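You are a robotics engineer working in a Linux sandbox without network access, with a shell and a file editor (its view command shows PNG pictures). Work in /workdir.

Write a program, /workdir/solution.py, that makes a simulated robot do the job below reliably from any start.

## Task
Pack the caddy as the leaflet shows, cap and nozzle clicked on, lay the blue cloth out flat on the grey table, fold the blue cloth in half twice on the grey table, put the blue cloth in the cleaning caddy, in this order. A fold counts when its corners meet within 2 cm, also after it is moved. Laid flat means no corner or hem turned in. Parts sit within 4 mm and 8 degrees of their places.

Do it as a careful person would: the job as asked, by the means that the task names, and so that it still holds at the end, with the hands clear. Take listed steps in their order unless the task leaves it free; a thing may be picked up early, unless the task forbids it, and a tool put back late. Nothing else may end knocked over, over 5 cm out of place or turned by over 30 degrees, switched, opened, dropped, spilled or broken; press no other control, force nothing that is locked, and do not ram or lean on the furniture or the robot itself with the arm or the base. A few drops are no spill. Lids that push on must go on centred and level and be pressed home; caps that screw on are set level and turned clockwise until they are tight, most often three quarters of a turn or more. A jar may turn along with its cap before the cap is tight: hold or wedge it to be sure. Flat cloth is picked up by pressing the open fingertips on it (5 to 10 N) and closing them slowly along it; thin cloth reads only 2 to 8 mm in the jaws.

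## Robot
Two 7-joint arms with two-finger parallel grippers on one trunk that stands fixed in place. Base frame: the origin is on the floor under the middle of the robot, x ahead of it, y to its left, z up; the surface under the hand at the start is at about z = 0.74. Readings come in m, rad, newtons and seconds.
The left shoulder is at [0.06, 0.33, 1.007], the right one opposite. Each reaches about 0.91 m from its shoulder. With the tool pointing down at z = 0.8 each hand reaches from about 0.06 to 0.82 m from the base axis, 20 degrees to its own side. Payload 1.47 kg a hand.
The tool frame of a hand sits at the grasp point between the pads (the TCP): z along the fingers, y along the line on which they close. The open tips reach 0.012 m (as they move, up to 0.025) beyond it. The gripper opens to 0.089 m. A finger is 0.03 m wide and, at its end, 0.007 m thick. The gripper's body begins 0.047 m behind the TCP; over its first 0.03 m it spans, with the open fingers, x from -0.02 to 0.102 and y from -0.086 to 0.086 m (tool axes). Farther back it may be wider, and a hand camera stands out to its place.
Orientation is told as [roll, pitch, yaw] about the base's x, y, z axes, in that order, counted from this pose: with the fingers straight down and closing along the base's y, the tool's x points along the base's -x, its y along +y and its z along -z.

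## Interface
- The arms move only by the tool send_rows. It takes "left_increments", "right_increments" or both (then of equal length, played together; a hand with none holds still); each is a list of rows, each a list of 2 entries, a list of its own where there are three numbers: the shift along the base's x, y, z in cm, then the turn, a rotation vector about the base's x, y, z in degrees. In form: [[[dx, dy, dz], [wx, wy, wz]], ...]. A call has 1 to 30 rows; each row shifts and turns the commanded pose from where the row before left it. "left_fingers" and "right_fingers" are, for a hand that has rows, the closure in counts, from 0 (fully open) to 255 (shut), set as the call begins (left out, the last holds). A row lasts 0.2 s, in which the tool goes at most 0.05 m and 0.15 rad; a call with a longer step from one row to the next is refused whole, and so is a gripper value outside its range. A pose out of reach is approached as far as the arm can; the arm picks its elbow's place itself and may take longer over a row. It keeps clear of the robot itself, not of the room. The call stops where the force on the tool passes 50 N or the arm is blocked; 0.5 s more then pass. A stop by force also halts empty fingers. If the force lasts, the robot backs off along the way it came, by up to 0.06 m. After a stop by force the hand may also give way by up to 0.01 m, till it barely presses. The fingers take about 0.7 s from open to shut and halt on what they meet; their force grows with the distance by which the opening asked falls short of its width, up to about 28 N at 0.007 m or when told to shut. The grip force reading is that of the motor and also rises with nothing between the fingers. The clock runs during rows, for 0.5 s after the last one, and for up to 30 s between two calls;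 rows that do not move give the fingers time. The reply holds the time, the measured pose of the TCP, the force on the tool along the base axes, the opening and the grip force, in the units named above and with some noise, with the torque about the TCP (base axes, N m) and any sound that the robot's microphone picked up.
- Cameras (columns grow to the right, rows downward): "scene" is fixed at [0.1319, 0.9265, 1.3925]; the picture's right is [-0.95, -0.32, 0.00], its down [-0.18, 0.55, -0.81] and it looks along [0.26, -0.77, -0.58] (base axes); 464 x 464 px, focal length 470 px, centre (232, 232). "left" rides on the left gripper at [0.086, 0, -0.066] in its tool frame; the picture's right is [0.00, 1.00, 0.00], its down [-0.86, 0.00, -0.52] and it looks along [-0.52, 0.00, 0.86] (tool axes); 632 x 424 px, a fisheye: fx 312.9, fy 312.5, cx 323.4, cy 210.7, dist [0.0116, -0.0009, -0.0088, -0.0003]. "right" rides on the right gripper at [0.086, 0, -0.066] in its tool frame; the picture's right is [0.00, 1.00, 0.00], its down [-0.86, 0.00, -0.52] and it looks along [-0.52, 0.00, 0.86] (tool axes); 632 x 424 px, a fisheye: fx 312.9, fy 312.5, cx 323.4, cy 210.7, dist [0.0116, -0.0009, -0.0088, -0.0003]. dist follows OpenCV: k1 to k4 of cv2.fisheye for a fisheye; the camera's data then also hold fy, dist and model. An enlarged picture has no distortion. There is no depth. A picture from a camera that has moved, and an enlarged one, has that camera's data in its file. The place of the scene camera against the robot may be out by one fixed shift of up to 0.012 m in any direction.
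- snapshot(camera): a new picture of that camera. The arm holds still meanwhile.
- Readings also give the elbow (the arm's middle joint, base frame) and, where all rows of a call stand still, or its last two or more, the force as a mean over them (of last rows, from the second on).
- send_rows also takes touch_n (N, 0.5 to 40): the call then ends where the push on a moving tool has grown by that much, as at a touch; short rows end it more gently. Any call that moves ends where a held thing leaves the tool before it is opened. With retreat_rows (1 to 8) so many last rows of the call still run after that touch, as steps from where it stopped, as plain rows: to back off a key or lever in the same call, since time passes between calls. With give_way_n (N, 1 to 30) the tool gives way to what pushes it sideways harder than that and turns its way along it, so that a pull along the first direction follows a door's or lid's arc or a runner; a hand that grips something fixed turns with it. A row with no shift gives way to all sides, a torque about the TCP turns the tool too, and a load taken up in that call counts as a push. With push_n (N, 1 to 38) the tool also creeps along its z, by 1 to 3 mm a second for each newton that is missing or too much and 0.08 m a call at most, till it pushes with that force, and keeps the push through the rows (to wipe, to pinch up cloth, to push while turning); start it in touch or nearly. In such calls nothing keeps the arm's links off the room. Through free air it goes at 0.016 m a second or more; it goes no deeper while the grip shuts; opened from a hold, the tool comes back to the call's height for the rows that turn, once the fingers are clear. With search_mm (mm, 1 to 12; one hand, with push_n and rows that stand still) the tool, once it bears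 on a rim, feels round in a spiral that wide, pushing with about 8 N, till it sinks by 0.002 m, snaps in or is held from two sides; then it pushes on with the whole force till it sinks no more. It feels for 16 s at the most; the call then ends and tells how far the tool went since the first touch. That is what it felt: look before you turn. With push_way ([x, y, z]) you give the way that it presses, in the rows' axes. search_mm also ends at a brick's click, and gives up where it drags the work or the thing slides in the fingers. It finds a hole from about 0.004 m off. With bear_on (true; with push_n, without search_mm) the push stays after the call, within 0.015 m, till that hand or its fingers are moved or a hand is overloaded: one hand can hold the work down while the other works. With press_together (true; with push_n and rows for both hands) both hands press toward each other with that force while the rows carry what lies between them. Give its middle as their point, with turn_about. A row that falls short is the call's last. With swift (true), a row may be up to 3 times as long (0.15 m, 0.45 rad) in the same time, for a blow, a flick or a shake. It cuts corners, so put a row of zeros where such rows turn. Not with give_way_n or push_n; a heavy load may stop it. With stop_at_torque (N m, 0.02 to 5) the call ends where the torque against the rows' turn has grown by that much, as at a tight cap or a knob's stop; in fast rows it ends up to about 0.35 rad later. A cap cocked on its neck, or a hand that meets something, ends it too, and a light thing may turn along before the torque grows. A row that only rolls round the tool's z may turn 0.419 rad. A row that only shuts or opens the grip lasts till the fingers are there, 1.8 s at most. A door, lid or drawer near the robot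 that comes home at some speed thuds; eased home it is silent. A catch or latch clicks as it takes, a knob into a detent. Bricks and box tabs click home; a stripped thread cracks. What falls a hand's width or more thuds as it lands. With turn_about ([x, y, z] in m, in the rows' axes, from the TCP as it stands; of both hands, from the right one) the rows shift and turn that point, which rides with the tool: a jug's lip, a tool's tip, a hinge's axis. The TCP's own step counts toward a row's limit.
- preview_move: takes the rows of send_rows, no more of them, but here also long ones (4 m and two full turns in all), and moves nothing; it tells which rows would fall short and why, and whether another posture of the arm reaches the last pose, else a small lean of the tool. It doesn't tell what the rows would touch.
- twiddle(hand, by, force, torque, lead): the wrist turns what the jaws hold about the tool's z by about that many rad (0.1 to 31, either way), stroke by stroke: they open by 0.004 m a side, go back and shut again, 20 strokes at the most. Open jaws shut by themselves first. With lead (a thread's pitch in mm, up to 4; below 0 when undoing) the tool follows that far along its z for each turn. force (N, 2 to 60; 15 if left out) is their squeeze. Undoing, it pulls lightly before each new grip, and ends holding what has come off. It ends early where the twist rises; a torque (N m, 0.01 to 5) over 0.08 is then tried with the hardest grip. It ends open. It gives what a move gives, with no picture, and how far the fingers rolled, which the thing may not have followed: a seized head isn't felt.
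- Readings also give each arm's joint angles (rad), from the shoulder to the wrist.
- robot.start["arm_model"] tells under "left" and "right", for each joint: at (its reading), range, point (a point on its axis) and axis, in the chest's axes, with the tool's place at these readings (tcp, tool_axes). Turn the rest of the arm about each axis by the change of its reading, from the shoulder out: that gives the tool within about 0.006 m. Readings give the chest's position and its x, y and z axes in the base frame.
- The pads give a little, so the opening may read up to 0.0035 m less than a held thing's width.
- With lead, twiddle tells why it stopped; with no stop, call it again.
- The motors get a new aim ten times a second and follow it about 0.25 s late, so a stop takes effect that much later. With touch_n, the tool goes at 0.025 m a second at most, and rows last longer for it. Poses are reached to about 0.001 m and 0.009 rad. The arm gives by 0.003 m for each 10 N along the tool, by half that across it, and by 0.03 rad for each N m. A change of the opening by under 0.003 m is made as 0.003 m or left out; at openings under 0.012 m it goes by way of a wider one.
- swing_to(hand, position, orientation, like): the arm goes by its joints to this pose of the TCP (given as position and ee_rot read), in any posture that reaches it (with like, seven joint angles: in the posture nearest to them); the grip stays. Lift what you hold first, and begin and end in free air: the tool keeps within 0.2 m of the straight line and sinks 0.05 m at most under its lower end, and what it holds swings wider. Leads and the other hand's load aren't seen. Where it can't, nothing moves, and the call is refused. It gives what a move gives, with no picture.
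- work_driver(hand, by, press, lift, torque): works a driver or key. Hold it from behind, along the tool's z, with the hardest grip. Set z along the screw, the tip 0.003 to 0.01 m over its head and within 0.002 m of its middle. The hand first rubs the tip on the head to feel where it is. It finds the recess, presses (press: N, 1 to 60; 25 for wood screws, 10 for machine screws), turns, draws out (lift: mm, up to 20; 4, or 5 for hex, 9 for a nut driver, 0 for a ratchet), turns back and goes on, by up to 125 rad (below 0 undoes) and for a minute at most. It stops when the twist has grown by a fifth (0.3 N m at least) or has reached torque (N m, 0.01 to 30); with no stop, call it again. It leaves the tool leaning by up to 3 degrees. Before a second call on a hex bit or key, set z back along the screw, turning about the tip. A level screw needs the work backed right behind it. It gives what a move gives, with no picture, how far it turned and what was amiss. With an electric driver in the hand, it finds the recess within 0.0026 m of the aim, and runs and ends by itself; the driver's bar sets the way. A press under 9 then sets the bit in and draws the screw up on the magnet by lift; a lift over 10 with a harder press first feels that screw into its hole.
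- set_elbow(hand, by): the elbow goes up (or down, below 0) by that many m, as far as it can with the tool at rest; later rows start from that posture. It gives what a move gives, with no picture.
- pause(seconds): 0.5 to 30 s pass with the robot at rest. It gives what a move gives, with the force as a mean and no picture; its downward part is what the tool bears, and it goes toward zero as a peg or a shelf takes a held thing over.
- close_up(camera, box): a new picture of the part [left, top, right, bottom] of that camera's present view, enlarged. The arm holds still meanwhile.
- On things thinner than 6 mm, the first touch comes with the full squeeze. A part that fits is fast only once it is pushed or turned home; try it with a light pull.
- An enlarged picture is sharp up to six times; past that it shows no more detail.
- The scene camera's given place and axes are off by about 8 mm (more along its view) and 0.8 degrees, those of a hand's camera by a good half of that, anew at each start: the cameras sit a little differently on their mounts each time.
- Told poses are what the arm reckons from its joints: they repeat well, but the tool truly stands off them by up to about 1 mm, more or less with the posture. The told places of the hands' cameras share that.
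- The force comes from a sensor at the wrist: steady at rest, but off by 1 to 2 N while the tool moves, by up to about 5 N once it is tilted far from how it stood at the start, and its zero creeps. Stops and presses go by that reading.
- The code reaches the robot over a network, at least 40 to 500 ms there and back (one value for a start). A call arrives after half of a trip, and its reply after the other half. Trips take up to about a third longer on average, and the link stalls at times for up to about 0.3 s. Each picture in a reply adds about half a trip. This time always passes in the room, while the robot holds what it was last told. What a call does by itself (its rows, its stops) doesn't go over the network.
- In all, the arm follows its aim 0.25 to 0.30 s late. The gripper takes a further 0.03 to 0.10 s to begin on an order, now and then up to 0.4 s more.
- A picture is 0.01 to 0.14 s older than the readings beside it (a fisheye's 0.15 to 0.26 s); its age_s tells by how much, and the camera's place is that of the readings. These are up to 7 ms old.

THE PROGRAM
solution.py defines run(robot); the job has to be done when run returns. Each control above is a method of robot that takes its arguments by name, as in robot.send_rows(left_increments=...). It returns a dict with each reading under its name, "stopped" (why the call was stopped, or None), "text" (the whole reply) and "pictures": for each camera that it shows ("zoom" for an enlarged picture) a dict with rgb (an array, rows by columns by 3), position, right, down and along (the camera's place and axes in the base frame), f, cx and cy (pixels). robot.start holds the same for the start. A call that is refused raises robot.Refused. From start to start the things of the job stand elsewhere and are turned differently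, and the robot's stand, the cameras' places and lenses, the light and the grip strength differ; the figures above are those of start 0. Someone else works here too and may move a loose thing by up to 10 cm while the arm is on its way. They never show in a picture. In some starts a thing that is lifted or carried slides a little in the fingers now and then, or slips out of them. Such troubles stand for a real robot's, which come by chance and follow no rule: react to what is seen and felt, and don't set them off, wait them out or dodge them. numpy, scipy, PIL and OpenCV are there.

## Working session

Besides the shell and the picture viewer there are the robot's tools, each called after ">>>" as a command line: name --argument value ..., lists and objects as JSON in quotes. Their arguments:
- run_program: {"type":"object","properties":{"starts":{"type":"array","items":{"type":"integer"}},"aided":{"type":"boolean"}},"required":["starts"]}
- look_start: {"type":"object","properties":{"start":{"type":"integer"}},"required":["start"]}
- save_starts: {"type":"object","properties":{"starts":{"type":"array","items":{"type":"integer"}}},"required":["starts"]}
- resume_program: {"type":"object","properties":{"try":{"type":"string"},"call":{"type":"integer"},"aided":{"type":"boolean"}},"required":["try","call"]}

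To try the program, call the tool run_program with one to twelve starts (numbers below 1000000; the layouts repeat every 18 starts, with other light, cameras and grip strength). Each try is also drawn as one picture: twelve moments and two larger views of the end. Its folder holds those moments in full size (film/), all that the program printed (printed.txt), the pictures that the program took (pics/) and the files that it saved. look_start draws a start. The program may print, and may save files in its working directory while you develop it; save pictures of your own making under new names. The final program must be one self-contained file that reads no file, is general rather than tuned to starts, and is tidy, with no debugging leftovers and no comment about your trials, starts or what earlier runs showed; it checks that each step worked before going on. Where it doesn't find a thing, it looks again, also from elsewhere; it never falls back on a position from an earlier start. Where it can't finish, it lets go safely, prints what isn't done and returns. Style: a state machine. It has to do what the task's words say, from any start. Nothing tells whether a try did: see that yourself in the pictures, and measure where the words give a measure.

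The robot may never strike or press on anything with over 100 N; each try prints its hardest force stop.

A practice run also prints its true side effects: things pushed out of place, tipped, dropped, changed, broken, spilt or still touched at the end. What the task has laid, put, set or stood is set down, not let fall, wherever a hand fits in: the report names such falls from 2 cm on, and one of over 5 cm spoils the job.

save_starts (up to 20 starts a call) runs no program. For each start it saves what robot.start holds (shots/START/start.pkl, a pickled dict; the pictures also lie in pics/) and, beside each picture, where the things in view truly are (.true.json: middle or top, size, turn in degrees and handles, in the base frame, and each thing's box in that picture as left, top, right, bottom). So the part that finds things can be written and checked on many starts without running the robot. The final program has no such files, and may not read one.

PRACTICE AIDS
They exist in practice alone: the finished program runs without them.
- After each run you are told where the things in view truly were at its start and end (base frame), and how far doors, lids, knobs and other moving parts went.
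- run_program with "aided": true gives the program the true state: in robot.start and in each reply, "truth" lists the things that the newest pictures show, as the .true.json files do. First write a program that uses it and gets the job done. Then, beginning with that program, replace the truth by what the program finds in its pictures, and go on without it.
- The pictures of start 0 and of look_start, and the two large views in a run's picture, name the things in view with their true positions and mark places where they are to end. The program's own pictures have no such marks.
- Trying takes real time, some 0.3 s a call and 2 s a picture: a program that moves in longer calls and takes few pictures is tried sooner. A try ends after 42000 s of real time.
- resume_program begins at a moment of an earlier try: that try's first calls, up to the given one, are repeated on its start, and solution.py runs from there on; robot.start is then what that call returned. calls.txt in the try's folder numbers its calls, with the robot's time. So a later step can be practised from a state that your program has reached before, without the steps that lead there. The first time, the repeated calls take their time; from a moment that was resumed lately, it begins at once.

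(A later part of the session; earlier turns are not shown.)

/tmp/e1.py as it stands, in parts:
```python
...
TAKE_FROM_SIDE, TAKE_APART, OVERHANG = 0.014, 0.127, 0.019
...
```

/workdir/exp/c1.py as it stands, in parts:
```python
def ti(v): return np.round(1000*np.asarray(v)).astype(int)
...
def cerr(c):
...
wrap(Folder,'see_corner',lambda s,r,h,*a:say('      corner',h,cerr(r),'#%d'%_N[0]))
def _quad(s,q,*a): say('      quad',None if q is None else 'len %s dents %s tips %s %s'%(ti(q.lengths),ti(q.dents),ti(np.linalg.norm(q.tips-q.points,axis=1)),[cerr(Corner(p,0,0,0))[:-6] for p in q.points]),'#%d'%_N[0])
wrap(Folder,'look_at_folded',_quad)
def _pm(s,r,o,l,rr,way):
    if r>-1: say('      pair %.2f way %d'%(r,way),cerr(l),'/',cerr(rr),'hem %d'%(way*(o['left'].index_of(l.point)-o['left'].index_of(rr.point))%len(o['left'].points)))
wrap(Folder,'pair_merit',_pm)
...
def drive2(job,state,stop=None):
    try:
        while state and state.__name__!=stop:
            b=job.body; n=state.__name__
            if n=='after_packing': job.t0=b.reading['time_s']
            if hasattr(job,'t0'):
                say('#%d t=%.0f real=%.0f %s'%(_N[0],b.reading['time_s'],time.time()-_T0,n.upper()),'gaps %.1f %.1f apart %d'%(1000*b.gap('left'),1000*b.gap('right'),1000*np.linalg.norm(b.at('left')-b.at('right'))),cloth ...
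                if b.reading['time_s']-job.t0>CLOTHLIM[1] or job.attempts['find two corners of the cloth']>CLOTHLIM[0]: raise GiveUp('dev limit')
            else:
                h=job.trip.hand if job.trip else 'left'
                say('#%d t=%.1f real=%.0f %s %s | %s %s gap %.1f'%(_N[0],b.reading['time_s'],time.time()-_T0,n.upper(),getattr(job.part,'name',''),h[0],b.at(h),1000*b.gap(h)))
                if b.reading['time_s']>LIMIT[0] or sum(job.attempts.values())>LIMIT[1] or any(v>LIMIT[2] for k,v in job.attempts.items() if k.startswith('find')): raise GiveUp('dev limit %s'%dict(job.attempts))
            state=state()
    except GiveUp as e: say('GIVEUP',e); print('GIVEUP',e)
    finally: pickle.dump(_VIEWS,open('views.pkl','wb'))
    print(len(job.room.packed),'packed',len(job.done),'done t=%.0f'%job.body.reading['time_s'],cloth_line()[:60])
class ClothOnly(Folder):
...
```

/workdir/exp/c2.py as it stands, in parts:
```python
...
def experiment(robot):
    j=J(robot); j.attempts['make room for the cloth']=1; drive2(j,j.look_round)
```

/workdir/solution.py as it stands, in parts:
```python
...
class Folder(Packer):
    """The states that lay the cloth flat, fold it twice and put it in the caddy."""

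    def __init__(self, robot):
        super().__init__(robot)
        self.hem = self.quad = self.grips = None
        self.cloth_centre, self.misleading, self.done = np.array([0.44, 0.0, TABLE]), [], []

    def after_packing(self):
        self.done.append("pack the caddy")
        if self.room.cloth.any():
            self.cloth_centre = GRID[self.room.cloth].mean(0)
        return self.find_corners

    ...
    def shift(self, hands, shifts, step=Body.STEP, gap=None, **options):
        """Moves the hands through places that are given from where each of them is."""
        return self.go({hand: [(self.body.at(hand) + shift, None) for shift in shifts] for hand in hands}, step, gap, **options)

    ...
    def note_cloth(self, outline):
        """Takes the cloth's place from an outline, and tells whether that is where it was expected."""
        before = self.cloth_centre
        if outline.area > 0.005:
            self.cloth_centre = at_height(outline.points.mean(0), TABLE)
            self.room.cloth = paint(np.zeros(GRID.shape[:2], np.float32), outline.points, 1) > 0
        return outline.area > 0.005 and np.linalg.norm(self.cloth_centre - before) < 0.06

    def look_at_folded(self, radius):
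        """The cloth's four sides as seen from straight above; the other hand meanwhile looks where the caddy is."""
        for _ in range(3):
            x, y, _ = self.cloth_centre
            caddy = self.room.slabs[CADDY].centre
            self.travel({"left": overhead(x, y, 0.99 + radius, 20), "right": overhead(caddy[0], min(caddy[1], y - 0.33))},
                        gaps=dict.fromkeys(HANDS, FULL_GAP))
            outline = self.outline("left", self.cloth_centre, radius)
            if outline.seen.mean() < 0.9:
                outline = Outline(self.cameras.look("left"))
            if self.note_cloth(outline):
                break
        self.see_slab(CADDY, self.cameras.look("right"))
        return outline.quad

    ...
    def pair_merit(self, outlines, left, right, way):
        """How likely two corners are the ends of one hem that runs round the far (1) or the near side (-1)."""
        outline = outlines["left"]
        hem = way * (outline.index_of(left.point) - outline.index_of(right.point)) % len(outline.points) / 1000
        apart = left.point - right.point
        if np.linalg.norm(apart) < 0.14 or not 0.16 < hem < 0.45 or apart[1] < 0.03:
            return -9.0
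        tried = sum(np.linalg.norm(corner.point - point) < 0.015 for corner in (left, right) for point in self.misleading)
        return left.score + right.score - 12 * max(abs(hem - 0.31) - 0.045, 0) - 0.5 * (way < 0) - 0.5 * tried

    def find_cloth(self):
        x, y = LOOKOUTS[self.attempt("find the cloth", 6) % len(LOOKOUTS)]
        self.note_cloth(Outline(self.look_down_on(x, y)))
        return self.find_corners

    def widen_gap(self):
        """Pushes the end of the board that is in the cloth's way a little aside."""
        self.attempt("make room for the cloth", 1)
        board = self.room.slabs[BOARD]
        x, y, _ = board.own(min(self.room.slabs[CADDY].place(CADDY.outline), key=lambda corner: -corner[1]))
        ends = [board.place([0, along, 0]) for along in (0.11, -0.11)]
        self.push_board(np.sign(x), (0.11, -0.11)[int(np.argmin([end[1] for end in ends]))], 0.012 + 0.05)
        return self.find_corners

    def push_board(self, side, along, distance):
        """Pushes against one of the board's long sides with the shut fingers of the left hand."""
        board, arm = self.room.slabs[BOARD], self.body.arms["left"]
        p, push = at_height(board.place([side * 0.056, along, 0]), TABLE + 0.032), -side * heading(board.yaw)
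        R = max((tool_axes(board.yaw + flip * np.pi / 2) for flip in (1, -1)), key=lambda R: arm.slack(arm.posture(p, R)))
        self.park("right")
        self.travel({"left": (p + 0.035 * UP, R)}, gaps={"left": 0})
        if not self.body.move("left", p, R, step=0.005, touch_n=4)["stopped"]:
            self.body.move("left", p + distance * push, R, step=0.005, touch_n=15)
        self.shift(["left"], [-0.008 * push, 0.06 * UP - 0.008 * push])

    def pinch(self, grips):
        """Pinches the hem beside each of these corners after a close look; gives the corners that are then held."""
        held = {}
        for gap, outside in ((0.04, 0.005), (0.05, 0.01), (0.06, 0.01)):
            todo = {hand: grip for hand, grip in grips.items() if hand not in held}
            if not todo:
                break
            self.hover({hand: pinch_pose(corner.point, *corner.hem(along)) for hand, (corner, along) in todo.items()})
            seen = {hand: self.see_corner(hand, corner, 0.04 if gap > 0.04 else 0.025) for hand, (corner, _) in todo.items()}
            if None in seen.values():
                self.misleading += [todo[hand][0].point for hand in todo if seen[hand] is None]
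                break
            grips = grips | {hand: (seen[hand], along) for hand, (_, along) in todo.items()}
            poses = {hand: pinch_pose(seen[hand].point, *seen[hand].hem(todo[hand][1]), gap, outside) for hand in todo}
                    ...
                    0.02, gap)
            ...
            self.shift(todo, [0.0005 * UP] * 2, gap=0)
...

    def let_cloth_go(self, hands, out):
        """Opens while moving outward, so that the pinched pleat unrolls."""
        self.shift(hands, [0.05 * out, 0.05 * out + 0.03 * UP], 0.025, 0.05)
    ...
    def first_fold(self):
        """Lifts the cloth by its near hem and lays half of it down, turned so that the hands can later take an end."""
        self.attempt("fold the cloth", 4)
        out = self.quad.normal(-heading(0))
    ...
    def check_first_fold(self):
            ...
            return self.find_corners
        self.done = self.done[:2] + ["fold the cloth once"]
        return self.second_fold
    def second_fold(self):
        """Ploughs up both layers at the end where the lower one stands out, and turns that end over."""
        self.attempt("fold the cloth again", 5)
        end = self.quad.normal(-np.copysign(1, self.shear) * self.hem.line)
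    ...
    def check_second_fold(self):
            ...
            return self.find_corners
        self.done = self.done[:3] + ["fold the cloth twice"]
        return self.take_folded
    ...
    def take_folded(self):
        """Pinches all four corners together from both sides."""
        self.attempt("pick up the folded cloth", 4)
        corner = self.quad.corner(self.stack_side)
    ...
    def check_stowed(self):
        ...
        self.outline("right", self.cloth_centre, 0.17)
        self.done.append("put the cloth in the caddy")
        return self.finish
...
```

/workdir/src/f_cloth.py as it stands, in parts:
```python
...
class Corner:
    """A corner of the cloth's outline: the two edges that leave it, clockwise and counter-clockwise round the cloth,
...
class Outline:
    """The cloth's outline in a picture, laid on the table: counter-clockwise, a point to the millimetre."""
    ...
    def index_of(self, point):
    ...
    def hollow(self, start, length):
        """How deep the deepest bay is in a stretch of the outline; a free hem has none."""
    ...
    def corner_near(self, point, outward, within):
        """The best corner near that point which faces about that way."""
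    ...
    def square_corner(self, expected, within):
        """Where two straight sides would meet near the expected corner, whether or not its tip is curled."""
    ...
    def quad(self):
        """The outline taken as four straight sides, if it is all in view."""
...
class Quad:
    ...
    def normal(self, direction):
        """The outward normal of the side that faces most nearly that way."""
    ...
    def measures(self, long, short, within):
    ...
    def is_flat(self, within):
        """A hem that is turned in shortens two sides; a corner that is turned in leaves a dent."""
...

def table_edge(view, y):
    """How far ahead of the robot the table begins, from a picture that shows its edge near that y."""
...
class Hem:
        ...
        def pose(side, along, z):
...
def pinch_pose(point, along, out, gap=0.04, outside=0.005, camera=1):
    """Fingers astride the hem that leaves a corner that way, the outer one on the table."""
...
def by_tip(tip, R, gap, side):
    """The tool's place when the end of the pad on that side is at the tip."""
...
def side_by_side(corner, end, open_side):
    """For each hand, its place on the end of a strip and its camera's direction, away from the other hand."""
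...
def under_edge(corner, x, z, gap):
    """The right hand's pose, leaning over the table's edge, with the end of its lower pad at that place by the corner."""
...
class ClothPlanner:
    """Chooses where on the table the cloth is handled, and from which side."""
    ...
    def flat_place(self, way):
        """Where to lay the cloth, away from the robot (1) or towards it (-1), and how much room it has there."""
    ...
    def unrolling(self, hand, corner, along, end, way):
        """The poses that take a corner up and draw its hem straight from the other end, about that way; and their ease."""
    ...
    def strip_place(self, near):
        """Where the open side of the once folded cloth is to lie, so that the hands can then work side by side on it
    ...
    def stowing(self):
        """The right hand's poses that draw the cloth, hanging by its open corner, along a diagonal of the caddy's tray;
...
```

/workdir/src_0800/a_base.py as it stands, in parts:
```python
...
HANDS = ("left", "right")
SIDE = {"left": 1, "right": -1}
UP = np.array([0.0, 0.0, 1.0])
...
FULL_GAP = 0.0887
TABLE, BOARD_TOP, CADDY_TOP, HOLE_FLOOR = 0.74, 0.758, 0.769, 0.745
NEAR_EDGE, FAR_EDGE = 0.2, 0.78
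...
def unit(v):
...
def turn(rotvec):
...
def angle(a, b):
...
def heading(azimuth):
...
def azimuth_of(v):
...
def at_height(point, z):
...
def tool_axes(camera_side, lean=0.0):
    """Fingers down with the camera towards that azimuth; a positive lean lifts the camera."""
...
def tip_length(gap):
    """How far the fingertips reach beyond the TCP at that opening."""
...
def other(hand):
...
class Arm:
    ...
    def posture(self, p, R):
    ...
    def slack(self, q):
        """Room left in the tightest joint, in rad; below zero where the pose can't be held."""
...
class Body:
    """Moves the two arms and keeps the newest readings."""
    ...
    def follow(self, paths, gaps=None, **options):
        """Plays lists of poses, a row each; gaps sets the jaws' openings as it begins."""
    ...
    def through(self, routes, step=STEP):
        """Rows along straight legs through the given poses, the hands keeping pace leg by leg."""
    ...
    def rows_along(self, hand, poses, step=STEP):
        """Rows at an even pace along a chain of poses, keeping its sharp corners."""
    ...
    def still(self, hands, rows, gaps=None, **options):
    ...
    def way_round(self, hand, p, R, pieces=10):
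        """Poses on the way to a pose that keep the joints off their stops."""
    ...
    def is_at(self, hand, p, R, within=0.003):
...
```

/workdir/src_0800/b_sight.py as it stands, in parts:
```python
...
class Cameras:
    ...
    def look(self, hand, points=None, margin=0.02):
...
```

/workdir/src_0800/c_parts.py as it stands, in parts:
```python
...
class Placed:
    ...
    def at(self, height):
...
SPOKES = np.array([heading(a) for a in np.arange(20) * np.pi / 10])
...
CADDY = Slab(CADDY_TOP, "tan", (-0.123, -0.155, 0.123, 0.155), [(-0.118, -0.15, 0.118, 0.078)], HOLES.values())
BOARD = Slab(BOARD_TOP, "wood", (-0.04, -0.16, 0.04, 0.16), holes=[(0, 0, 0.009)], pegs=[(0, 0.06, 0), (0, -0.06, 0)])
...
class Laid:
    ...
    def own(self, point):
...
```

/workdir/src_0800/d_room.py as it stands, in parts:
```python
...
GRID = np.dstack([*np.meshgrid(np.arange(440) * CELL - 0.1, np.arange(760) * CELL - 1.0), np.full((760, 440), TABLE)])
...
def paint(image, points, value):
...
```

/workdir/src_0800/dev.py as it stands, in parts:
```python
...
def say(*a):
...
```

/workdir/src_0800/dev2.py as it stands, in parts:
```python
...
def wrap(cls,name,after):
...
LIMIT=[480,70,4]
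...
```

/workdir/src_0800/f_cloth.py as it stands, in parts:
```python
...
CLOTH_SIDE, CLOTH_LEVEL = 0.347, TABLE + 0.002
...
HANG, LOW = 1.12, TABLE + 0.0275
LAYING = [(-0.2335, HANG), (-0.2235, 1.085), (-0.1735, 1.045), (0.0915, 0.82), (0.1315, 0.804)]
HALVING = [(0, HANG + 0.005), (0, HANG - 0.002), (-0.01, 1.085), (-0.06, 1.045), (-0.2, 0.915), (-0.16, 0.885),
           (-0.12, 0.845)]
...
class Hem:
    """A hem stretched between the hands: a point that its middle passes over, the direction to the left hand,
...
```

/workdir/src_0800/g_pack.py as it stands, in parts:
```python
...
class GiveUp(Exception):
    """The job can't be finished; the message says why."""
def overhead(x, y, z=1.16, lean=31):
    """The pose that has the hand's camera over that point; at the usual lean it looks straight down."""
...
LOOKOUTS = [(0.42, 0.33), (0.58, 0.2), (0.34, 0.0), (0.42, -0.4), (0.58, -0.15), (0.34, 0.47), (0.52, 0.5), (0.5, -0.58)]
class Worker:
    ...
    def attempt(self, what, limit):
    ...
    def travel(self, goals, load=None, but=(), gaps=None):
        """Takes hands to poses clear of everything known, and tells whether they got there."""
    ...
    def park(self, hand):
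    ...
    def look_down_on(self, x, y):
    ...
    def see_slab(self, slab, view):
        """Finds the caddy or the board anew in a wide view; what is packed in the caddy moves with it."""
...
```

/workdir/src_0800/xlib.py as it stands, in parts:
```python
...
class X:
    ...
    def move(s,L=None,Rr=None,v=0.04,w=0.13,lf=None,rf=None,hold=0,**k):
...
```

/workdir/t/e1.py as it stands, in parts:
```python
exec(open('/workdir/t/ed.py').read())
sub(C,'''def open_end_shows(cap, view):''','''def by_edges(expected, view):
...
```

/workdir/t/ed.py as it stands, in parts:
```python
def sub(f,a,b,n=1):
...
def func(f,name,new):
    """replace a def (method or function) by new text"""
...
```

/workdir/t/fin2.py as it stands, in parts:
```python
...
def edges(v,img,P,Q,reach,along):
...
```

```bash
cd /workdir; cat > /tmp/e2.py <<'E'
exec(open('/workdir/t/ed.py').read())
func(F,'table_edge','')
s=open(F).read().replace('\n\n\n\n\n\n','\n\n\n').replace('\n\n\n\n\n','\n\n\n').replace('\n\n\n\n','\n\n\n'); open(F,'w').write(s)
E
python3 /tmp/e2.py; cat > src/h_fold.py <<'E'


# ---------------------------------------------------------------- folding the cloth

STEPS = ("pack the caddy", "lay the cloth out flat", "fold the cloth once", "fold the cloth twice", "put the cloth in the caddy")


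class Folder(Packer):
    """The states that lay the cloth flat, fold it twice and put it in the caddy."""

    def __init__(self, robot):
        super().__init__(robot)
        self.hem = self.quad = self.hem_end = self.unrolling = self.flap = self.open_side = self.stowing = None
        self.grips, self.pinched, self.misleading = {}, {}, []
        self.cloth_centre, self.shear, self.steps_done = np.array([0.44, 0.0, TABLE]), 0.0, 0

    def after_packing(self):
        self.steps_done = 1
        if self.room.cloth.any():
            self.cloth_centre = GRID[self.room.cloth].mean(0)
        return self.find_corners

    def go(self, routes, step=Body.STEP, gap=None, **options):
        gaps = None if gap is None else dict.fromkeys(routes, gap)
        return self.body.follow(self.body.through(routes, step), gaps, **options)

    def shift(self, hands, shifts, step=Body.STEP, gap=None, **options):
        """Moves the hands through places that are given from where each of them is."""
        return self.go({hand: [(self.body.at(hand) + shift, None) for shift in shifts] for hand in hands}, step, gap, **options)

    def holds_cloth(self, hands):
        return all(self.body.gap(hand) > 0.0008 for hand in hands)

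    def planner(self):
        return ClothPlanner(self.body, self.room)

    def outline(self, hand, point, radius):
        return Outline(self.cameras.look(hand, point + radius * SPOKES, 0.0))

    def note_cloth(self, outline):
        """Takes the cloth's place from an outline, and tells whether that is where it was expected."""
        before = self.cloth_centre
        if outline.area > 0.005:
            self.cloth_centre = at_height(outline.points.mean(0), TABLE)
            self.room.cloth = paint(np.zeros(GRID.shape[:2], np.float32), outline.points, 1) > 0
        return outline.area > 0.005 and np.linalg.norm(self.cloth_centre - before) < 0.06

    def look_at_folded(self, radius):
        """The cloth's four sides as seen from straight above; the other hand meanwhile looks where the caddy is."""
        for _ in range(3):
            x, y, _ = self.cloth_centre
            caddy = self.room.slabs[CADDY].centre
            self.travel({"left": overhead(x, y, 0.99 + radius, 20), "right": overhead(caddy[0], min(caddy[1], y - 0.33))},
                        gaps=dict.fromkeys(HANDS, FULL_GAP))
            outline = self.outline("left", self.cloth_centre, radius)
            if outline.seen.mean() < 0.9:
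                outline = Outline(self.cameras.look("left"))
            if self.note_cloth(outline):
                break
        self.see_slab(CADDY, self.cameras.look("right"))
        return outline.quad

    def hover(self, poses, gap=FULL_GAP):
        return self.travel({hand: (at_height(p, 0.86), R) for hand, (p, R) in poses.items()}, gaps=dict.fromkeys(poses, gap))

    def see_corner(self, hand, corner, within=0.025):
        return self.outline(hand, corner.point, within + 0.045).corner_near(corner.point, corner.outward, within)

    def trust(self, corner):
        """A corner's score, less for each time that a try near it came to nothing."""
        return corner.score - 0.5 * sum(np.linalg.norm(corner.point - point) < 0.015 for point in self.misleading)

    def find_corners(self):
        """Looks at the crumpled cloth from both sides, and picks two corners that share a hem, or else one."""
        self.attempt("find two corners of the cloth", 12)
        x, y, _ = self.cloth_centre
        self.room.cloth_top, self.steps_done, self.pinched = TABLE + 0.075, 1, {}
        self.travel({hand: overhead(x, y + 0.15 * side, 1.14, 22) for hand, side in SIDE.items()},
                    gaps=dict.fromkeys(HANDS, FULL_GAP))
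        wide = {hand: self.cameras.look(hand) for hand in HANDS}
        self.see_slab(CADDY, wide["right"])
        self.see_slab(BOARD, wide["left"])
        whole = max((Outline(view) for view in wide.values()), key=lambda outline: outline.area)
        if not self.note_cloth(whole):
            return self.find_corners if whole.area > 0.005 else self.find_cloth
        planner = self.planner()
        places = {way: planner.flat_place(way) for way in (1, -1)}
        if places[1][1] < 0.006 and BOARD in self.room.slabs and self.attempts["make room for the cloth"] < 2:
            return self.widen_gap
        outlines = {hand: Outline(self.cameras.look(hand, whole.points[::10], 0.02)) for hand in HANDS}
        hems = {way: hem for way, (hem, _) in places.items()}
        return self.take_corners if self.choose_pair(planner, outlines, hems) or self.choose_corner(planner, outlines, hems) \
            else self.find_corners

    def pair_merit(self, outline, left, right, way):
        """How likely two corners are the ends of one hem that runs round the far (1) or the near side (-1)."""
        start = outline.index_of(right.point)
        length = way * (outline.index_of(left.point) - start) % len(outline.points)
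        apart = left.point - right.point
        if apart[1] < 0.1 or not 250 < length < 400 or np.linalg.norm(apart) > CLOTH_SIDE + 0.02:
            return -9.0
        return (min(self.trust(left), self.trust(right)) + 0.3 * (self.trust(left) + self.trust(right)) - 0.2 * (way < 0)
                - 50 * max(outline.hollow(start, way * length) - 0.012, 0) - 0.02 * max(length - 365, 0))

    def choose_pair(self, planner, outlines, hems):
        pairs = [(self.pair_merit(outlines["left"], left, right, way), way, {"left": left, "right": right})
                 for left, right, way in product(*(outlines[hand].corners[:5] for hand in HANDS), hems)]
        for merit, way, corners in sorted(pairs, key=lambda pair: -pair[0]):
            if merit < 0.5:
                break
            grips = {hand: (corner, corner.edges[int(SIDE[hand] * way < 0)]) for hand, corner in corners.items()}
            hang = replace(hems[way], half=0.135).routes(LAYING[:1])
            routes = {hand: [pinch_pose(corner.point, *corner.hem(along))] + hang[hand] for hand, (corner, along) in grips.items()}
            if planner.ease([routes], 0.04, 0.12)[0] > 0.02:
                self.hem, self.grips, self.unrolling = hems[way], grips, None
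                return True
        return False

    def choose_corner(self, planner, outlines, hems):
        """Picks a corner from which a free hem leads off, to be drawn straight towards the side of the hand that takes it."""
        choices = []
        for (hand, outline), spin in product(outlines.items(), (1, -1)):
            for corner in outline.corners[:4]:
                start, along = outline.index_of(corner.point), corner.edges[int(spin > 0)]
                end = outline.points[(start + 310 * spin) % len(outline.points)]
                chord = corner.point - end
                way = heading(azimuth_of(chord) + spin * 3.2 * max(0.41 - np.linalg.norm(chord), 0))
                if way[1] * SIDE[hand] > 0.5:
                    route, ease = planner.unrolling(hand, corner, along, end, way)
                    merit = self.trust(corner) - 30 * outline.hollow(start, 310 * spin) - 0.2 * (spin * SIDE[hand] > 0)
                    choices += [(merit, hand, corner, along, end, route, -spin * SIDE[hand])] * int(ease > 0.02)
        if choices:
            _, hand, corner, along, self.hem_end, self.unrolling, way = max(choices, key=lambda choice: choice[0])
            self.hem, self.grips = hems[way], {hand: (corner, along)}
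        return bool(choices)

    def find_cloth(self):
        x, y = LOOKOUTS[self.attempt("find the cloth", 6) % len(LOOKOUTS)]
        self.note_cloth(Outline(self.look_down_on(x, y)))
        return self.find_corners

    def widen_gap(self):
        """Pushes the end of the board that is in the cloth's way a little aside."""
        self.attempt("make room for the cloth", 2)
        board = self.room.slabs[BOARD]
        x, y, _ = board.own(min(self.room.slabs[CADDY].place(CADDY.outline), key=lambda corner: -corner[1]))
        ends = [board.place([0, along, 0]) for along in (0.11, -0.11)]
        self.push_board(np.sign(x), (0.11, -0.11)[int(np.argmin([end[1] for end in ends]))], 0.012 + 0.05)
        return self.find_corners

    def push_board(self, side, along, distance):
        """Pushes against one of the board's long sides with the shut fingers of the left hand."""
        board, arm = self.room.slabs[BOARD], self.body.arms["left"]
        p, push = at_height(board.place([side * 0.056, along, 0]), TABLE + 0.032), -side * heading(board.yaw)
        R = max((tool_axes(board.yaw + flip * np.pi / 2) for flip in (1, -1)), key=lambda R: arm.slack(arm.posture(p, R)))
        self.park("right")
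        self.travel({"left": (p + 0.035 * UP, R)}, gaps={"left": 0})
        if not self.body.move("left", p, R, step=0.005, touch_n=4)["stopped"]:
            self.body.move("left", p + distance * push, R, step=0.005, touch_n=15)
        self.shift(["left"], [-0.008 * push, 0.06 * UP - 0.008 * push])

    def pinch(self, grips):
        """Pinches the hem beside each of these corners after a close look; gives the corners that are then held."""
        held = {}
        for gap, outside in ((0.04, 0.005), (0.05, 0.01)):
            todo = {hand: grip for hand, grip in grips.items() if hand not in held}
            if not todo or not self.hover({hand: pinch_pose(corner.point, *corner.hem(along)) for hand, (corner, along) in todo.items()}):
                break
            seen = {hand: self.see_corner(hand, corner, 0.04 if gap > 0.04 else 0.025) for hand, (corner, _) in todo.items()}
            if None in seen.values():
                break
            grips = grips | {hand: (seen[hand], along) for hand, (_, along) in todo.items()}
            poses = {hand: pinch_pose(seen[hand].point, *seen[hand].hem(todo[hand][1]), gap, outside) for hand in todo}
            self.go({hand: [(p + 0.06 * UP, R), (p + 0.03 * UP, R), (p + 0.008 * UP, R)] for hand, (p, R) in poses.items()},
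                    0.02, gap)
            self.go({hand: [pose] * 3 for hand, pose in poses.items()}, push_n=7)
            self.shift(todo, [0.0005 * UP] * 2, gap=0)
            held |= {hand: seen[hand] for hand in todo if self.holds_cloth([hand])}
            missed = [hand for hand in todo if hand not in held]
            if missed:
                self.shift(missed, [0.02 * UP, 0.06 * UP], 0.02)
        self.misleading += [corner.point for hand, (corner, _) in grips.items() if hand not in held]
        return held

    def let_cloth_go(self, hands, out):
        """Opens while moving outward, so that the pinched pleat unrolls."""
        self.shift(hands, [0.05 * out, 0.05 * out + 0.03 * UP], 0.025, 0.05)
        self.pinched = {}

    def take_corners(self):
        self.pinched |= self.pinch({hand: grip for hand, grip in self.grips.items() if hand not in self.pinched})
        if len(self.pinched) == 2:
            return self.hang_cloth
        if len(self.pinched) == 1 and self.unrolling is None:
            (hand, corner), = self.pinched.items()
            self.hem_end = self.grips[other(hand)][0].point
            self.unrolling, _ = self.planner().unrolling(hand, corner, self.grips[hand][1], self.hem_end, SIDE[hand] * self.hem.line)
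        return self.unroll_hem if self.pinched else self.find_corners

    def unroll_hem(self):
        """Peels the hem up by the corner that is held and draws it straight, which brings its other end out."""
        (hand, corner), = self.pinched.items()
        if not self.unrolling:
            return self.put_corner_down
        x, y, _ = self.hem_end
        self.travel({other(hand): overhead(x, y - 0.09 * SIDE[hand], 1.08, 22)}, gaps={other(hand): FULL_GAP})
        self.go({hand: [(self.body.at(hand) + 0.05 * UP, None)] + self.unrolling}, 0.03)
        if not self.holds_cloth([hand]):
            return self.find_corners
        p, R = self.unrolling[-1]
        further = [(p - 0.05 * R[:, 0] + 0.06 * UP, R), (p - 0.05 * R[:, 0], R)]
        self.unrolling = further if len(self.unrolling) > 2 and self.planner().ease([{hand: further}], 0.04)[0] > 0.02 else []
        return self.find_hem_end

    def find_hem_end(self):
        """Looks for the corner at the end of the hem that runs down from the hand."""
        (holder, _), = self.pinched.items()
        hand, p = other(holder), self.body.at(holder)
        edge = int(SIDE[hand] * self.hem.out[0] < 0)
        ends = [corner for corner in self.outline(hand, self.hem_end, 0.13).corners
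                if 0.2 < np.linalg.norm(corner.point - p) < CLOTH_SIDE + 0.02
                and angle(corner.edges[edge], at_height(p - corner.point, 0)) < 0.6]
        end = max(ends, key=self.trust, default=None)
        if end is None or self.trust(end) < (0.2 if self.unrolling else -0.6):
            return self.unroll_hem
        self.grips[hand], self.hem_end = (end, end.edges[edge]), end.point
        return self.take_corners

    def put_corner_down(self):
        (hand, corner), = self.pinched.items()
        p, R = pinch_pose(corner.point, *corner.hem(self.grips[hand][1]))
        self.go({hand: [(at_height(p, 0.9), R), (at_height(p, 0.8), R)]}, 0.03)
        self.let_cloth_go([hand], 0.6 * corner.hem(self.grips[hand][1])[1])
        self.misleading.append(corner.point)
        return self.find_corners

    def hang_cloth(self):
        """Lifts the cloth by two corners till it hangs free, and stretches the hem between them."""
        self.attempt("lay the cloth flat", 7)
        hang = replace(self.hem, half=0.135).routes(LAYING[:1])
        self.go({hand: [(self.body.at(hand) + 0.05 * UP, None)] + hang[hand] for hand in HANDS})
        self.go(replace(self.hem, half=0.175).routes(LAYING[:1]), touch_n=2)
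        return self.draw_out

    def draw_out(self):
        self.hem.half = np.linalg.norm(self.body.at("left") - self.body.at("right")) / 2 - 0.002
        self.go(self.hem.routes(LAYING), 0.035)
        self.let_cloth_go(HANDS, self.hem.out)
        self.cloth_centre, self.misleading = self.hem.middle, []
        return self.check_flat

    def check_flat(self):
        self.quad = self.look_at_folded(0.24)
        if self.quad is None or not self.quad.is_flat(0.009 + 0.0015 * self.attempts["lay the cloth flat"]):
            return self.find_corners
        self.room.cloth_top, self.steps_done = TABLE + 0.03, 2
        return self.first_fold

    def first_fold(self):
        """Lifts the cloth by its near hem and lays half of it down, turned so that the hands can later take an end."""
        self.attempt("fold the cloth", 5)
        out = self.quad.normal(-heading(0))
        line, planner = np.cross(out, UP), self.planner()
        self.hem = planner.strip_place(self.quad.centre)
        corners = {hand: self.quad.corner(out + side * line) for hand, side in SIDE.items()}
        far = [self.quad.corner(side * line - out).point for side in SIDE.values()]
        self.shear = (corners["left"].point + corners["right"].point - far[0] - far[1]) @ unit(far[0] - far[1]) / 2
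        self.pinched = self.pinch({hand: (corners[hand], -side * line) for hand, side in SIDE.items()})
        if len(self.pinched) < 2:
            if self.pinched:
                self.shift(self.pinched, [0.035 * UP], 0.02)
                self.let_cloth_go(self.pinched, out)
            return self.check_flat
        self.hem.half = np.linalg.norm(self.body.at("left") - self.body.at("right")) / 2
        lifted = Hem(self.quad.centre, line, out, self.hem.half)
        routes = {hand: [(self.body.at(hand) + 0.03 * UP, None)] + route
                  for hand, route in lifted.routes([(0.07, 1.0), (0.04, HANG + 0.01)]).items()}
        start, swing = lifted.middle + 0.04 * out, (azimuth_of(self.hem.line) - azimuth_of(line) + np.pi) % (2 * np.pi) - np.pi
        for share in np.linspace(0, 1, 7)[1:]:
            R = turn(share * swing * UP)
            turned = Hem(start + share * (self.hem.middle - start), R @ line, R @ out, self.hem.half)
            routes = {hand: routes[hand] + route for hand, route in turned.routes([(0, HANG + 0.01 - 0.005 * share)]).items()}
        self.go(routes, 0.035)
        self.body.still(HANDS, 2)
        self.go(self.hem.routes(HALVING[1:]), 0.03)
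        return self.close_first_fold

    def close_first_fold(self):
        """Looks where the lower corners lie and brings the held ones down on them, sharing out the cloth's skew;
        the lower layer is left standing out a little at the far end."""
        hem, targets = self.hem, {}
        for hand, side in SIDE.items():
            expected = Corner(hem.middle + side * CLOTH_SIDE / 2 * hem.line, np.array([-hem.out, -side * hem.line]))
            seen = self.outline(hand, expected.point, 0.09).square_corner(expected, 0.05) or expected
            targets[hand] = seen.point + max(self.shear / 2, 0.002) * hem.line + self.shear / 2 * side * hem.out
        line = unit(at_height(targets["left"] - targets["right"], 0))
        self.hem = Hem((targets["left"] + targets["right"]) / 2, line, np.cross(UP, line), hem.half)
        self.go(self.hem.routes([(-0.057, 0.825), (-0.045, 0.81)]), 0.02)
        self.let_cloth_go(HANDS, self.hem.out)
        self.cloth_centre, self.open_side = self.hem.middle - CLOTH_SIDE / 4 * self.hem.out, self.hem.out
        return self.check_first_fold

    def check_first_fold(self):
        self.quad = self.look_at_folded(0.22)
        if self.quad is None or not self.quad.measures(CLOTH_SIDE + 0.004, CLOTH_SIDE / 2, 0.022):
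            return self.find_corners
        self.steps_done, self.open_side = 3, self.quad.normal(self.open_side)
        return self.second_fold

    def second_fold(self):
        """Ploughs up both layers at the far end, with the outer fingers on the table."""
        self.attempt("fold the cloth again", 6)
        end, gap = self.quad.normal(np.cross(UP, self.open_side)), 0.048
        corner, across = self.quad.corner(self.open_side + 2 * end), np.cross(end, UP)
        lean = turn(np.radians(4) * np.cross(UP, end))
        tips = {hand: (at_height(place + 0.005 * end, TABLE + 0.0003), lean @ tool_axes(azimuth_of(camera)))
                for hand, (place, camera) in side_by_side(corner.point, end, across).items()}
        poses = {hand: (by_tip(tip, R, gap, end), R) for hand, (tip, R) in tips.items()}
        self.hover({hand: (p + (0.02 if hand == "right" else 0.1) * R[:, 0], R) for hand, (p, R) in poses.items()})
        if self.see_corner("right", corner) is None:
            return self.check_first_fold
        self.go({hand: [(p + 0.07 * UP, R), (p + 0.012 * UP, R), (p + 0.003 * UP, R)] for hand, (p, R) in poses.items()}, 0.025, gap)
        if not all(self.body.is_at(hand, p + 0.003 * UP, R, 0.006) for hand, (p, R) in poses.items()):
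            self.shift(HANDS, [0.08 * UP])
            return self.check_first_fold
        self.go({hand: [(p - 0.001 * UP, R)] * 3 for hand, (p, R) in poses.items()}, push_n=5)
        for share in (2 / 3, 1 / 3):
            self.shift(HANDS, [-gap / 6 * end], gap=share * gap, push_n=5)
        self.shift(HANDS, [-0.005 * end + 0.001 * UP] * 2, gap=0)
        if not self.holds_cloth(HANDS):
            self.shift(HANDS, [np.zeros(3), 0.02 * end + 0.01 * UP, 0.02 * end + 0.06 * UP], 0.02, 0.03)
            return self.check_first_fold
        self.flap = (corner, end)
        return self.close_second_fold

    def close_second_fold(self):
        """Turns the end over, looks whether the strip has slid meanwhile, and wipes the held hems down on the near ones."""
        corner, end = self.flap
        across, target = np.cross(end, UP), self.quad.corner(self.open_side - 2 * end)
        goal = target.point + 0.047 * end + (self.body.at("right") - corner.point) @ across * across
        way = at_height(goal - self.body.at("right"), 0)
        self.shift(HANDS, [share * way + z * UP for share, z in ((0.02, 0.02), (0.2, 0.09), (0.5, 0.12), (0.8, 0.075))], 0.025)
        seen = self.outline("right", target.point, 0.08).square_corner(target, 0.03) or target
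        way = at_height(goal + (seen.point - target.point) @ end * end, 0.781) - self.body.at("right")
        self.shift(HANDS, [way + 0.012 * end + 0.015 * UP, way], 0.02)
        self.shift(HANDS, [-0.065 * end, -0.07 * end + 0.03 * UP], 0.02, 0.03)
        self.go({hand: [(self.body.at(hand) + 0.06 * self.body.pose(hand)[1][:, 0] + 0.07 * UP, None)] for hand in HANDS})
        self.cloth_centre = target.point + CLOTH_SIDE / 4 * (end - across)
        return self.check_second_fold

    def check_second_fold(self):
        self.quad = self.look_at_folded(0.15)
        if self.quad is None or not self.quad.measures(CLOTH_SIDE / 2 + 0.003, CLOTH_SIDE / 2 + 0.003, 0.025):
            return self.find_corners
        self.steps_done, self.open_side = 4, self.quad.normal(self.open_side)
        return self.take_folded if self.open_corner().point[0] < NEAR_EDGE - OVERHANG + 0.005 else self.push_to_edge

    def open_corner(self):
        """The corner of the twice folded cloth at which its own four corners lie."""
        return self.quad.corner(self.open_side + np.cross(self.open_side, UP))

    def push_to_edge(self):
        """Pushes the folded cloth by its far side, with the open fingers, till its open corner is over the table's edge."""
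        self.attempt("bring the cloth to the table's edge", 5)
        forward = self.quad.normal(np.cross(self.open_side, UP))
        distance = (NEAR_EDGE - OVERHANG - self.open_corner().point[0]) / forward[0]
        back = np.mean([self.quad.corner(side * self.open_side - forward).point for side in (1, -1)], axis=0)
        touch, R = at_height(back - 0.011 * forward, TABLE + tip_length(FULL_GAP) + 0.0015), tool_axes(azimuth_of(-forward))
        start = touch - 0.016 * forward
        if self.hover({"left": (start, R)}):
            self.go({"left": [(start + 0.02 * UP, R), (start, R), (start, R)]}, 0.02)
            self.go({"left": [(touch + distance * forward, R)]}, 0.012)
            self.shift(["left"], [-0.012 * forward, 0.1 * UP - 0.012 * forward])
            self.cloth_centre = self.cloth_centre + distance * forward
        return self.check_second_fold

    def take_folded(self):
        """Reaches under the open corner where it stands out, and takes all four layers by their faces."""
        self.attempt("pick up the folded cloth", 4)
        corner, gap = self.open_corner(), 0.06
        x = max(corner.point[0] - 0.003, NEAR_EDGE - 0.024)

        def poses(stations, gap=gap):
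            return {"right": [under_edge(corner.point, x, z, gap) for x, z in stations]}

        self.travel({"left": overhead(*LOOKOUTS[0])})
        if not self.travel({"right": under_edge(corner.point, x - 0.03, 0.82, gap)}, gaps={"right": gap}):
            return self.check_second_fold
        if self.see_corner("right", corner, 0.02) is None:
            return self.check_second_fold
        self.go(poses([(x - 0.012, TABLE + 0.02), (x - 0.002, TABLE + 0.006)]), 0.02)
        self.go(poses([(x, TABLE + 0.003), (NEAR_EDGE - 0.014, TABLE - 0.003), (NEAR_EDGE - 0.004, TABLE - 0.014),
                       (NEAR_EDGE - 0.003, TABLE - 0.012)]), 0.005, touch_n=4)
        self.go(poses([(NEAR_EDGE - 0.0025, TABLE + 0.002), (NEAR_EDGE + 0.003, TABLE + 0.004)]), 0.006)
        for narrower in (0.04, 0.02, 0.0):
            self.go(poses([(NEAR_EDGE + 0.003, TABLE + 0.004)], max(narrower, 0.006)), gap=narrower)
        if self.holds_cloth(["right"]):
            return self.stow_folded
        self.shift(["right"], [np.zeros(3), [-0.02, 0, 0.03], [-0.02, 0, 0.08]], 0.02, 0.04)
        return self.check_second_fold

    def stow_folded(self):
        """Lifts the cloth till it hangs by that corner, and draws it into the caddy's tray."""
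        route, way = self.planner().stowing()
        p, R = self.body.pose("right")
        self.go({"right": [(p + [0.005, 0, 0.03], R), (p + [0.07, 0, 0.13], R), (p + [0.12, 0, 0.3], tool_axes(-np.pi / 2))]}, 0.03)
        self.go({"right": [(at_height(self.body.at("right"), route[0][0][2]), None)]}, 0.03)
        self.body.follow({"right": self.body.rows_along("right", self.body.way_round("right", *route[0]), 0.035)})
        self.body.still(["right"], 2)
        if not self.holds_cloth(["right"]):
            return self.find_corners
        self.go({"right": route}, 0.025)
        self.shift(["right"], [0.012 * way + 0.004 * UP, 0.03 * way + 0.03 * UP, 0.03 * way + 0.08 * UP], 0.015, 0.035)
        return self.check_stowed

    def check_stowed(self):
        tray = self.room.slabs[CADDY].place(CADDY.pockets[0].mean(0))
        self.travel({"right": overhead(*tray[:2], 1.1, 20)}, gaps={"right": FULL_GAP})
        self.outline("right", tray, 0.17)
        self.steps_done = 5
        return self.finish

    def finish(self):
        for hand in HANDS:
            self.park(hand)
E
cat > /tmp/e3.py <<'E'
exec(open('/workdir/t/ed.py').read())
f='/workdir/exp/c1.py'; s=open(f).read()
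import re
s=s.replace("cerr(Corner(p,0,0,0))","cerr(Corner(p,0,0))")
s=s.replace("""'hem %d'%(way*(o['left'].index_of(l.point)-o['left'].index_of(rr.point))%len(o['left'].points)))""","""'hem %d'%(way*(o.index_of(l.point)-o.index_of(rr.point))%len(o.points)))""").replace("if r>-1:","if r>-.3:")
s=re.sub(r"wrap\(Folder,'stowing'.*\n","""wrap(ClothPlanner,'stowing',lambda s,r,*a:say('      stow way %d own %s cam %d ease %.2f'%(np.degrees(azimuth_of(r[1])),np.sign(s.room.slabs[CADDY].own(s.room.slabs[CADDY].centre+r[1]))[:2],np.degrees(azimuth_of(r[0][0][1][:,0])),s.ease([{'right':r[0]}],.04)[0])))
wrap(Folder,'choose_corner',lambda s,r,*a:say('      single',r,*[(h,cerr(c),'end',ti(s.hem_end)[:2],'to',ti(s.unrolling[-1][0])) for h,(c,_) in s.grips.items() if r]))
wrap(Folder,'find_hem_end',lambda s,r:say('      hemend',r.__name__,[(h[0],cerr(c)) for h,(c,_) in s.grips.items()],'#%d'%_N[0]))
wrap(ClothPlanner,'flat_place',lambda s,r,way:say('      flat',ti(r[0].middle)[:2],'room %d'%(1000*r[1])) if way>0 else None)
""",s)
s=s.replace("len(job.done),'done","job.steps_done,'done")
s=s.replace("""            state=state()
    except""","""            try: state=state()
            except GiveUp as e:
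                if hasattr(job,'t0'): raise
                say('GIVEUP',e); print('GIVEUP',e); state=job.after_packing
    except""")
s=s.replace("""if k.startswith('find')): raise GiveUp('dev limit %s'%dict(job.attempts))""","""if k.startswith('find')):
                    say('GIVEUP dev limit',dict(job.attempts)); print('RIGID LIMIT',job.part.name)
                    if job.held is not None: raise GiveUp('holding')
                    state=job.after_packing; continue""")
open(f,'w').write(s)
E
python3 /tmp/e3.py; cat > exp/full.py <<'E'
def experiment(robot):
    j=Folder(robot); drive2(j,j.look_round)
E
cat > exp/cl.py <<'E'
def experiment(robot):
    j=ClothOnly(robot); drive2(j,j.look_round)
E
./mkp.sh exp/c1.py exp/cl.py; cat t/free.py t/h4.py; grep -n "pockets\|^CADDY\|^BOARD" src/c_parts.py
```

```text
exec(open('/workdir/t/ld.py').read())
SH=np.array([[.06,.33,1],[.06,-.33,1]])
def truths(s):
    T={}
    for f in glob.glob(f'/workdir/shots/{s}/pics/*.true.json'):
        d=json.load(open(f)); d=d if isinstance(d,list) else d.get('things',d)
        for t in d:
            if isinstance(t,dict) and 'centre' in t: T[t['name']]=t
    return T
def room_of(st):
    room=Room(SH); L,room.cloth,P=pickle.load(open(f'/workdir/t/room{st}.pkl','rb')); room.slabs={s:Laid(s,*l) for s,l in zip((CADDY,BOARD),L)}
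    for q in PARTS: room.parts[q]=seat_of(q,room); room.packed.add(q)
    return room
if __name__=='__main__':
  ims=[]
  for st in range(18):
    room=room_of(st); T=truths(st); im=np.zeros(GRID.shape[:2],np.float32)
    if st==0: print([(n,t['centre'],t['size'],t['yaw']) for n,t in T.items() if 'size' in t and n not in PN])
    for s,l in room.slabs.items(): paint(im,l.place(s.outline),1)
    for n,t in T.items():
        if 'size' in t and n not in PN and n not in('cleaning caddy','parts board') and t['centre'][2]>.74 and t['centre'][0]>.55 and max(t['size'][:2])<.7:
            paint(im,Laid(None,np.array(t['centre']),np.radians(t['yaw'])).place(Slab.corners(-t['size'][0]/2,-t['size'][1]/2,t['size'][0]/2,t['size'][1]/2)),1)
    im[GRID[...,0]<.2]=1; im[GRID[...,0]>.8]=1; D_=CELL*cv2.distanceTransform(np.uint8(im==0),cv2.DIST_L2,5)
    sq=box_points((-.175,.175),(-.175,.175),(0,0),.025); sq=sq[np.abs(sq).max(1)>.17]; out=[]
    cs=np.array([(x,y,0) for x in np.arange(.38,.58,.005) for y in np.arange(-.2,.25,.005)])
    for yaw in range(-40,50,10):
        cl=look_up(D_,cs[:,None]+sq@turn(np.radians(yaw)*UP).T).min(1); k=(np.minimum(cl,.04)-.02*np.linalg.norm(cs-[.45,0,0],axis=1)).argmax(); out.append((min(cl[k],.04)-.0001*abs(yaw),cl[k],yaw,cs[k]))
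    b=max(out,key=lambda o:o[0]); z=out[4]; print(st,'yaw0 cl %.0f at %s | best yaw %d cl %.0f at %s'%(1000*z[1],z[3][:2].round(2),b[2],1000*b[1],b[3][:2].round(2)))
    v=np.uint8(np.dstack([200-im*120]*3)); 
    for q in PARTS: cv2.circle(v,tuple(np.int32(to_cells(room.parts[q].centre))),8,(0,0,255),-1)
    v[room.cloth]=(255,170,120)
    cv2.polylines(v,[np.int32(to_cells(Laid(None,b[3],np.radians(b[2])).place(Slab.corners(-.175,-.175,.175,.175))))],True,(255,0,0),2)
    v=np.ascontiguousarray(v[140:620,100:380].transpose(1,0,2)[::-1,::-1]); ims.append(label(cv2.resize(v,None,fx=.75,fy=.75,interpolation=cv2.INTER_AREA),st))
  tile(ims,4)
__name__='x'; exec(open('/workdir/t/free.py').read())
class B: arms={h:Arm(pickle.load(open('/workdir/shots/0/start.pkl','rb')),h) for h in HANDS}
for st in range(18):
    room=room_of(st); t=time.time(); P=ClothPlanner(B,room); line='L%d'%st
    for way in(1,-1):
        hem,r=P.flat_place(way); line+=' | %s yaw %d room %.0f ease %.2f'%(hem.middle[:2],np.degrees(azimuth_of(hem.line))-90,1000*r,P.ease([hem.routes(LAYING+[(.185,.804)])])[0])
        if way==1: c=hem.middle
    t1=time.time()-t; s=P.strip_place(c); line+=' | strip %s turn %d room %.0f ease %.2f  t %.1f %.1f'%((s.middle-.087*s.out)[:2].round(2),np.degrees(azimuth_of(-s.out)),1000*P.room_for(s.border(-.2,.02)),P.ease([s.routes(HALVING)],apart=.15)[0],t1,time.time()-t-t1)
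    print(line)
325:    """A flat wooden thing, in its own frame: its outline, its pockets, its round holes and its pegs."""
327:    def __init__(self, top, colour, outline, pockets=(), holes=(), pegs=()):
329:        self.pockets, self.holes, self.pegs = [self.corners(*pocket) for pocket in pockets], holes, pegs
331:        for corners, way in [(self.outline, 1)] + [(pocket, -1) for pocket in self.pockets]:
336:        for x, y, radius in holes if pockets else ():
348:CADDY = Slab(CADDY_TOP, "tan", (-0.123, -0.155, 0.123, 0.155), [(-0.118, -0.15, 0.118, 0.078)], HOLES.values())
349:BOARD = Slab(BOARD_TOP, "wood", (-0.04, -0.16, 0.04, 0.16), holes=[(0, 0, 0.009)], pegs=[(0, 0.06, 0), (0, -0.06, 0)])
```

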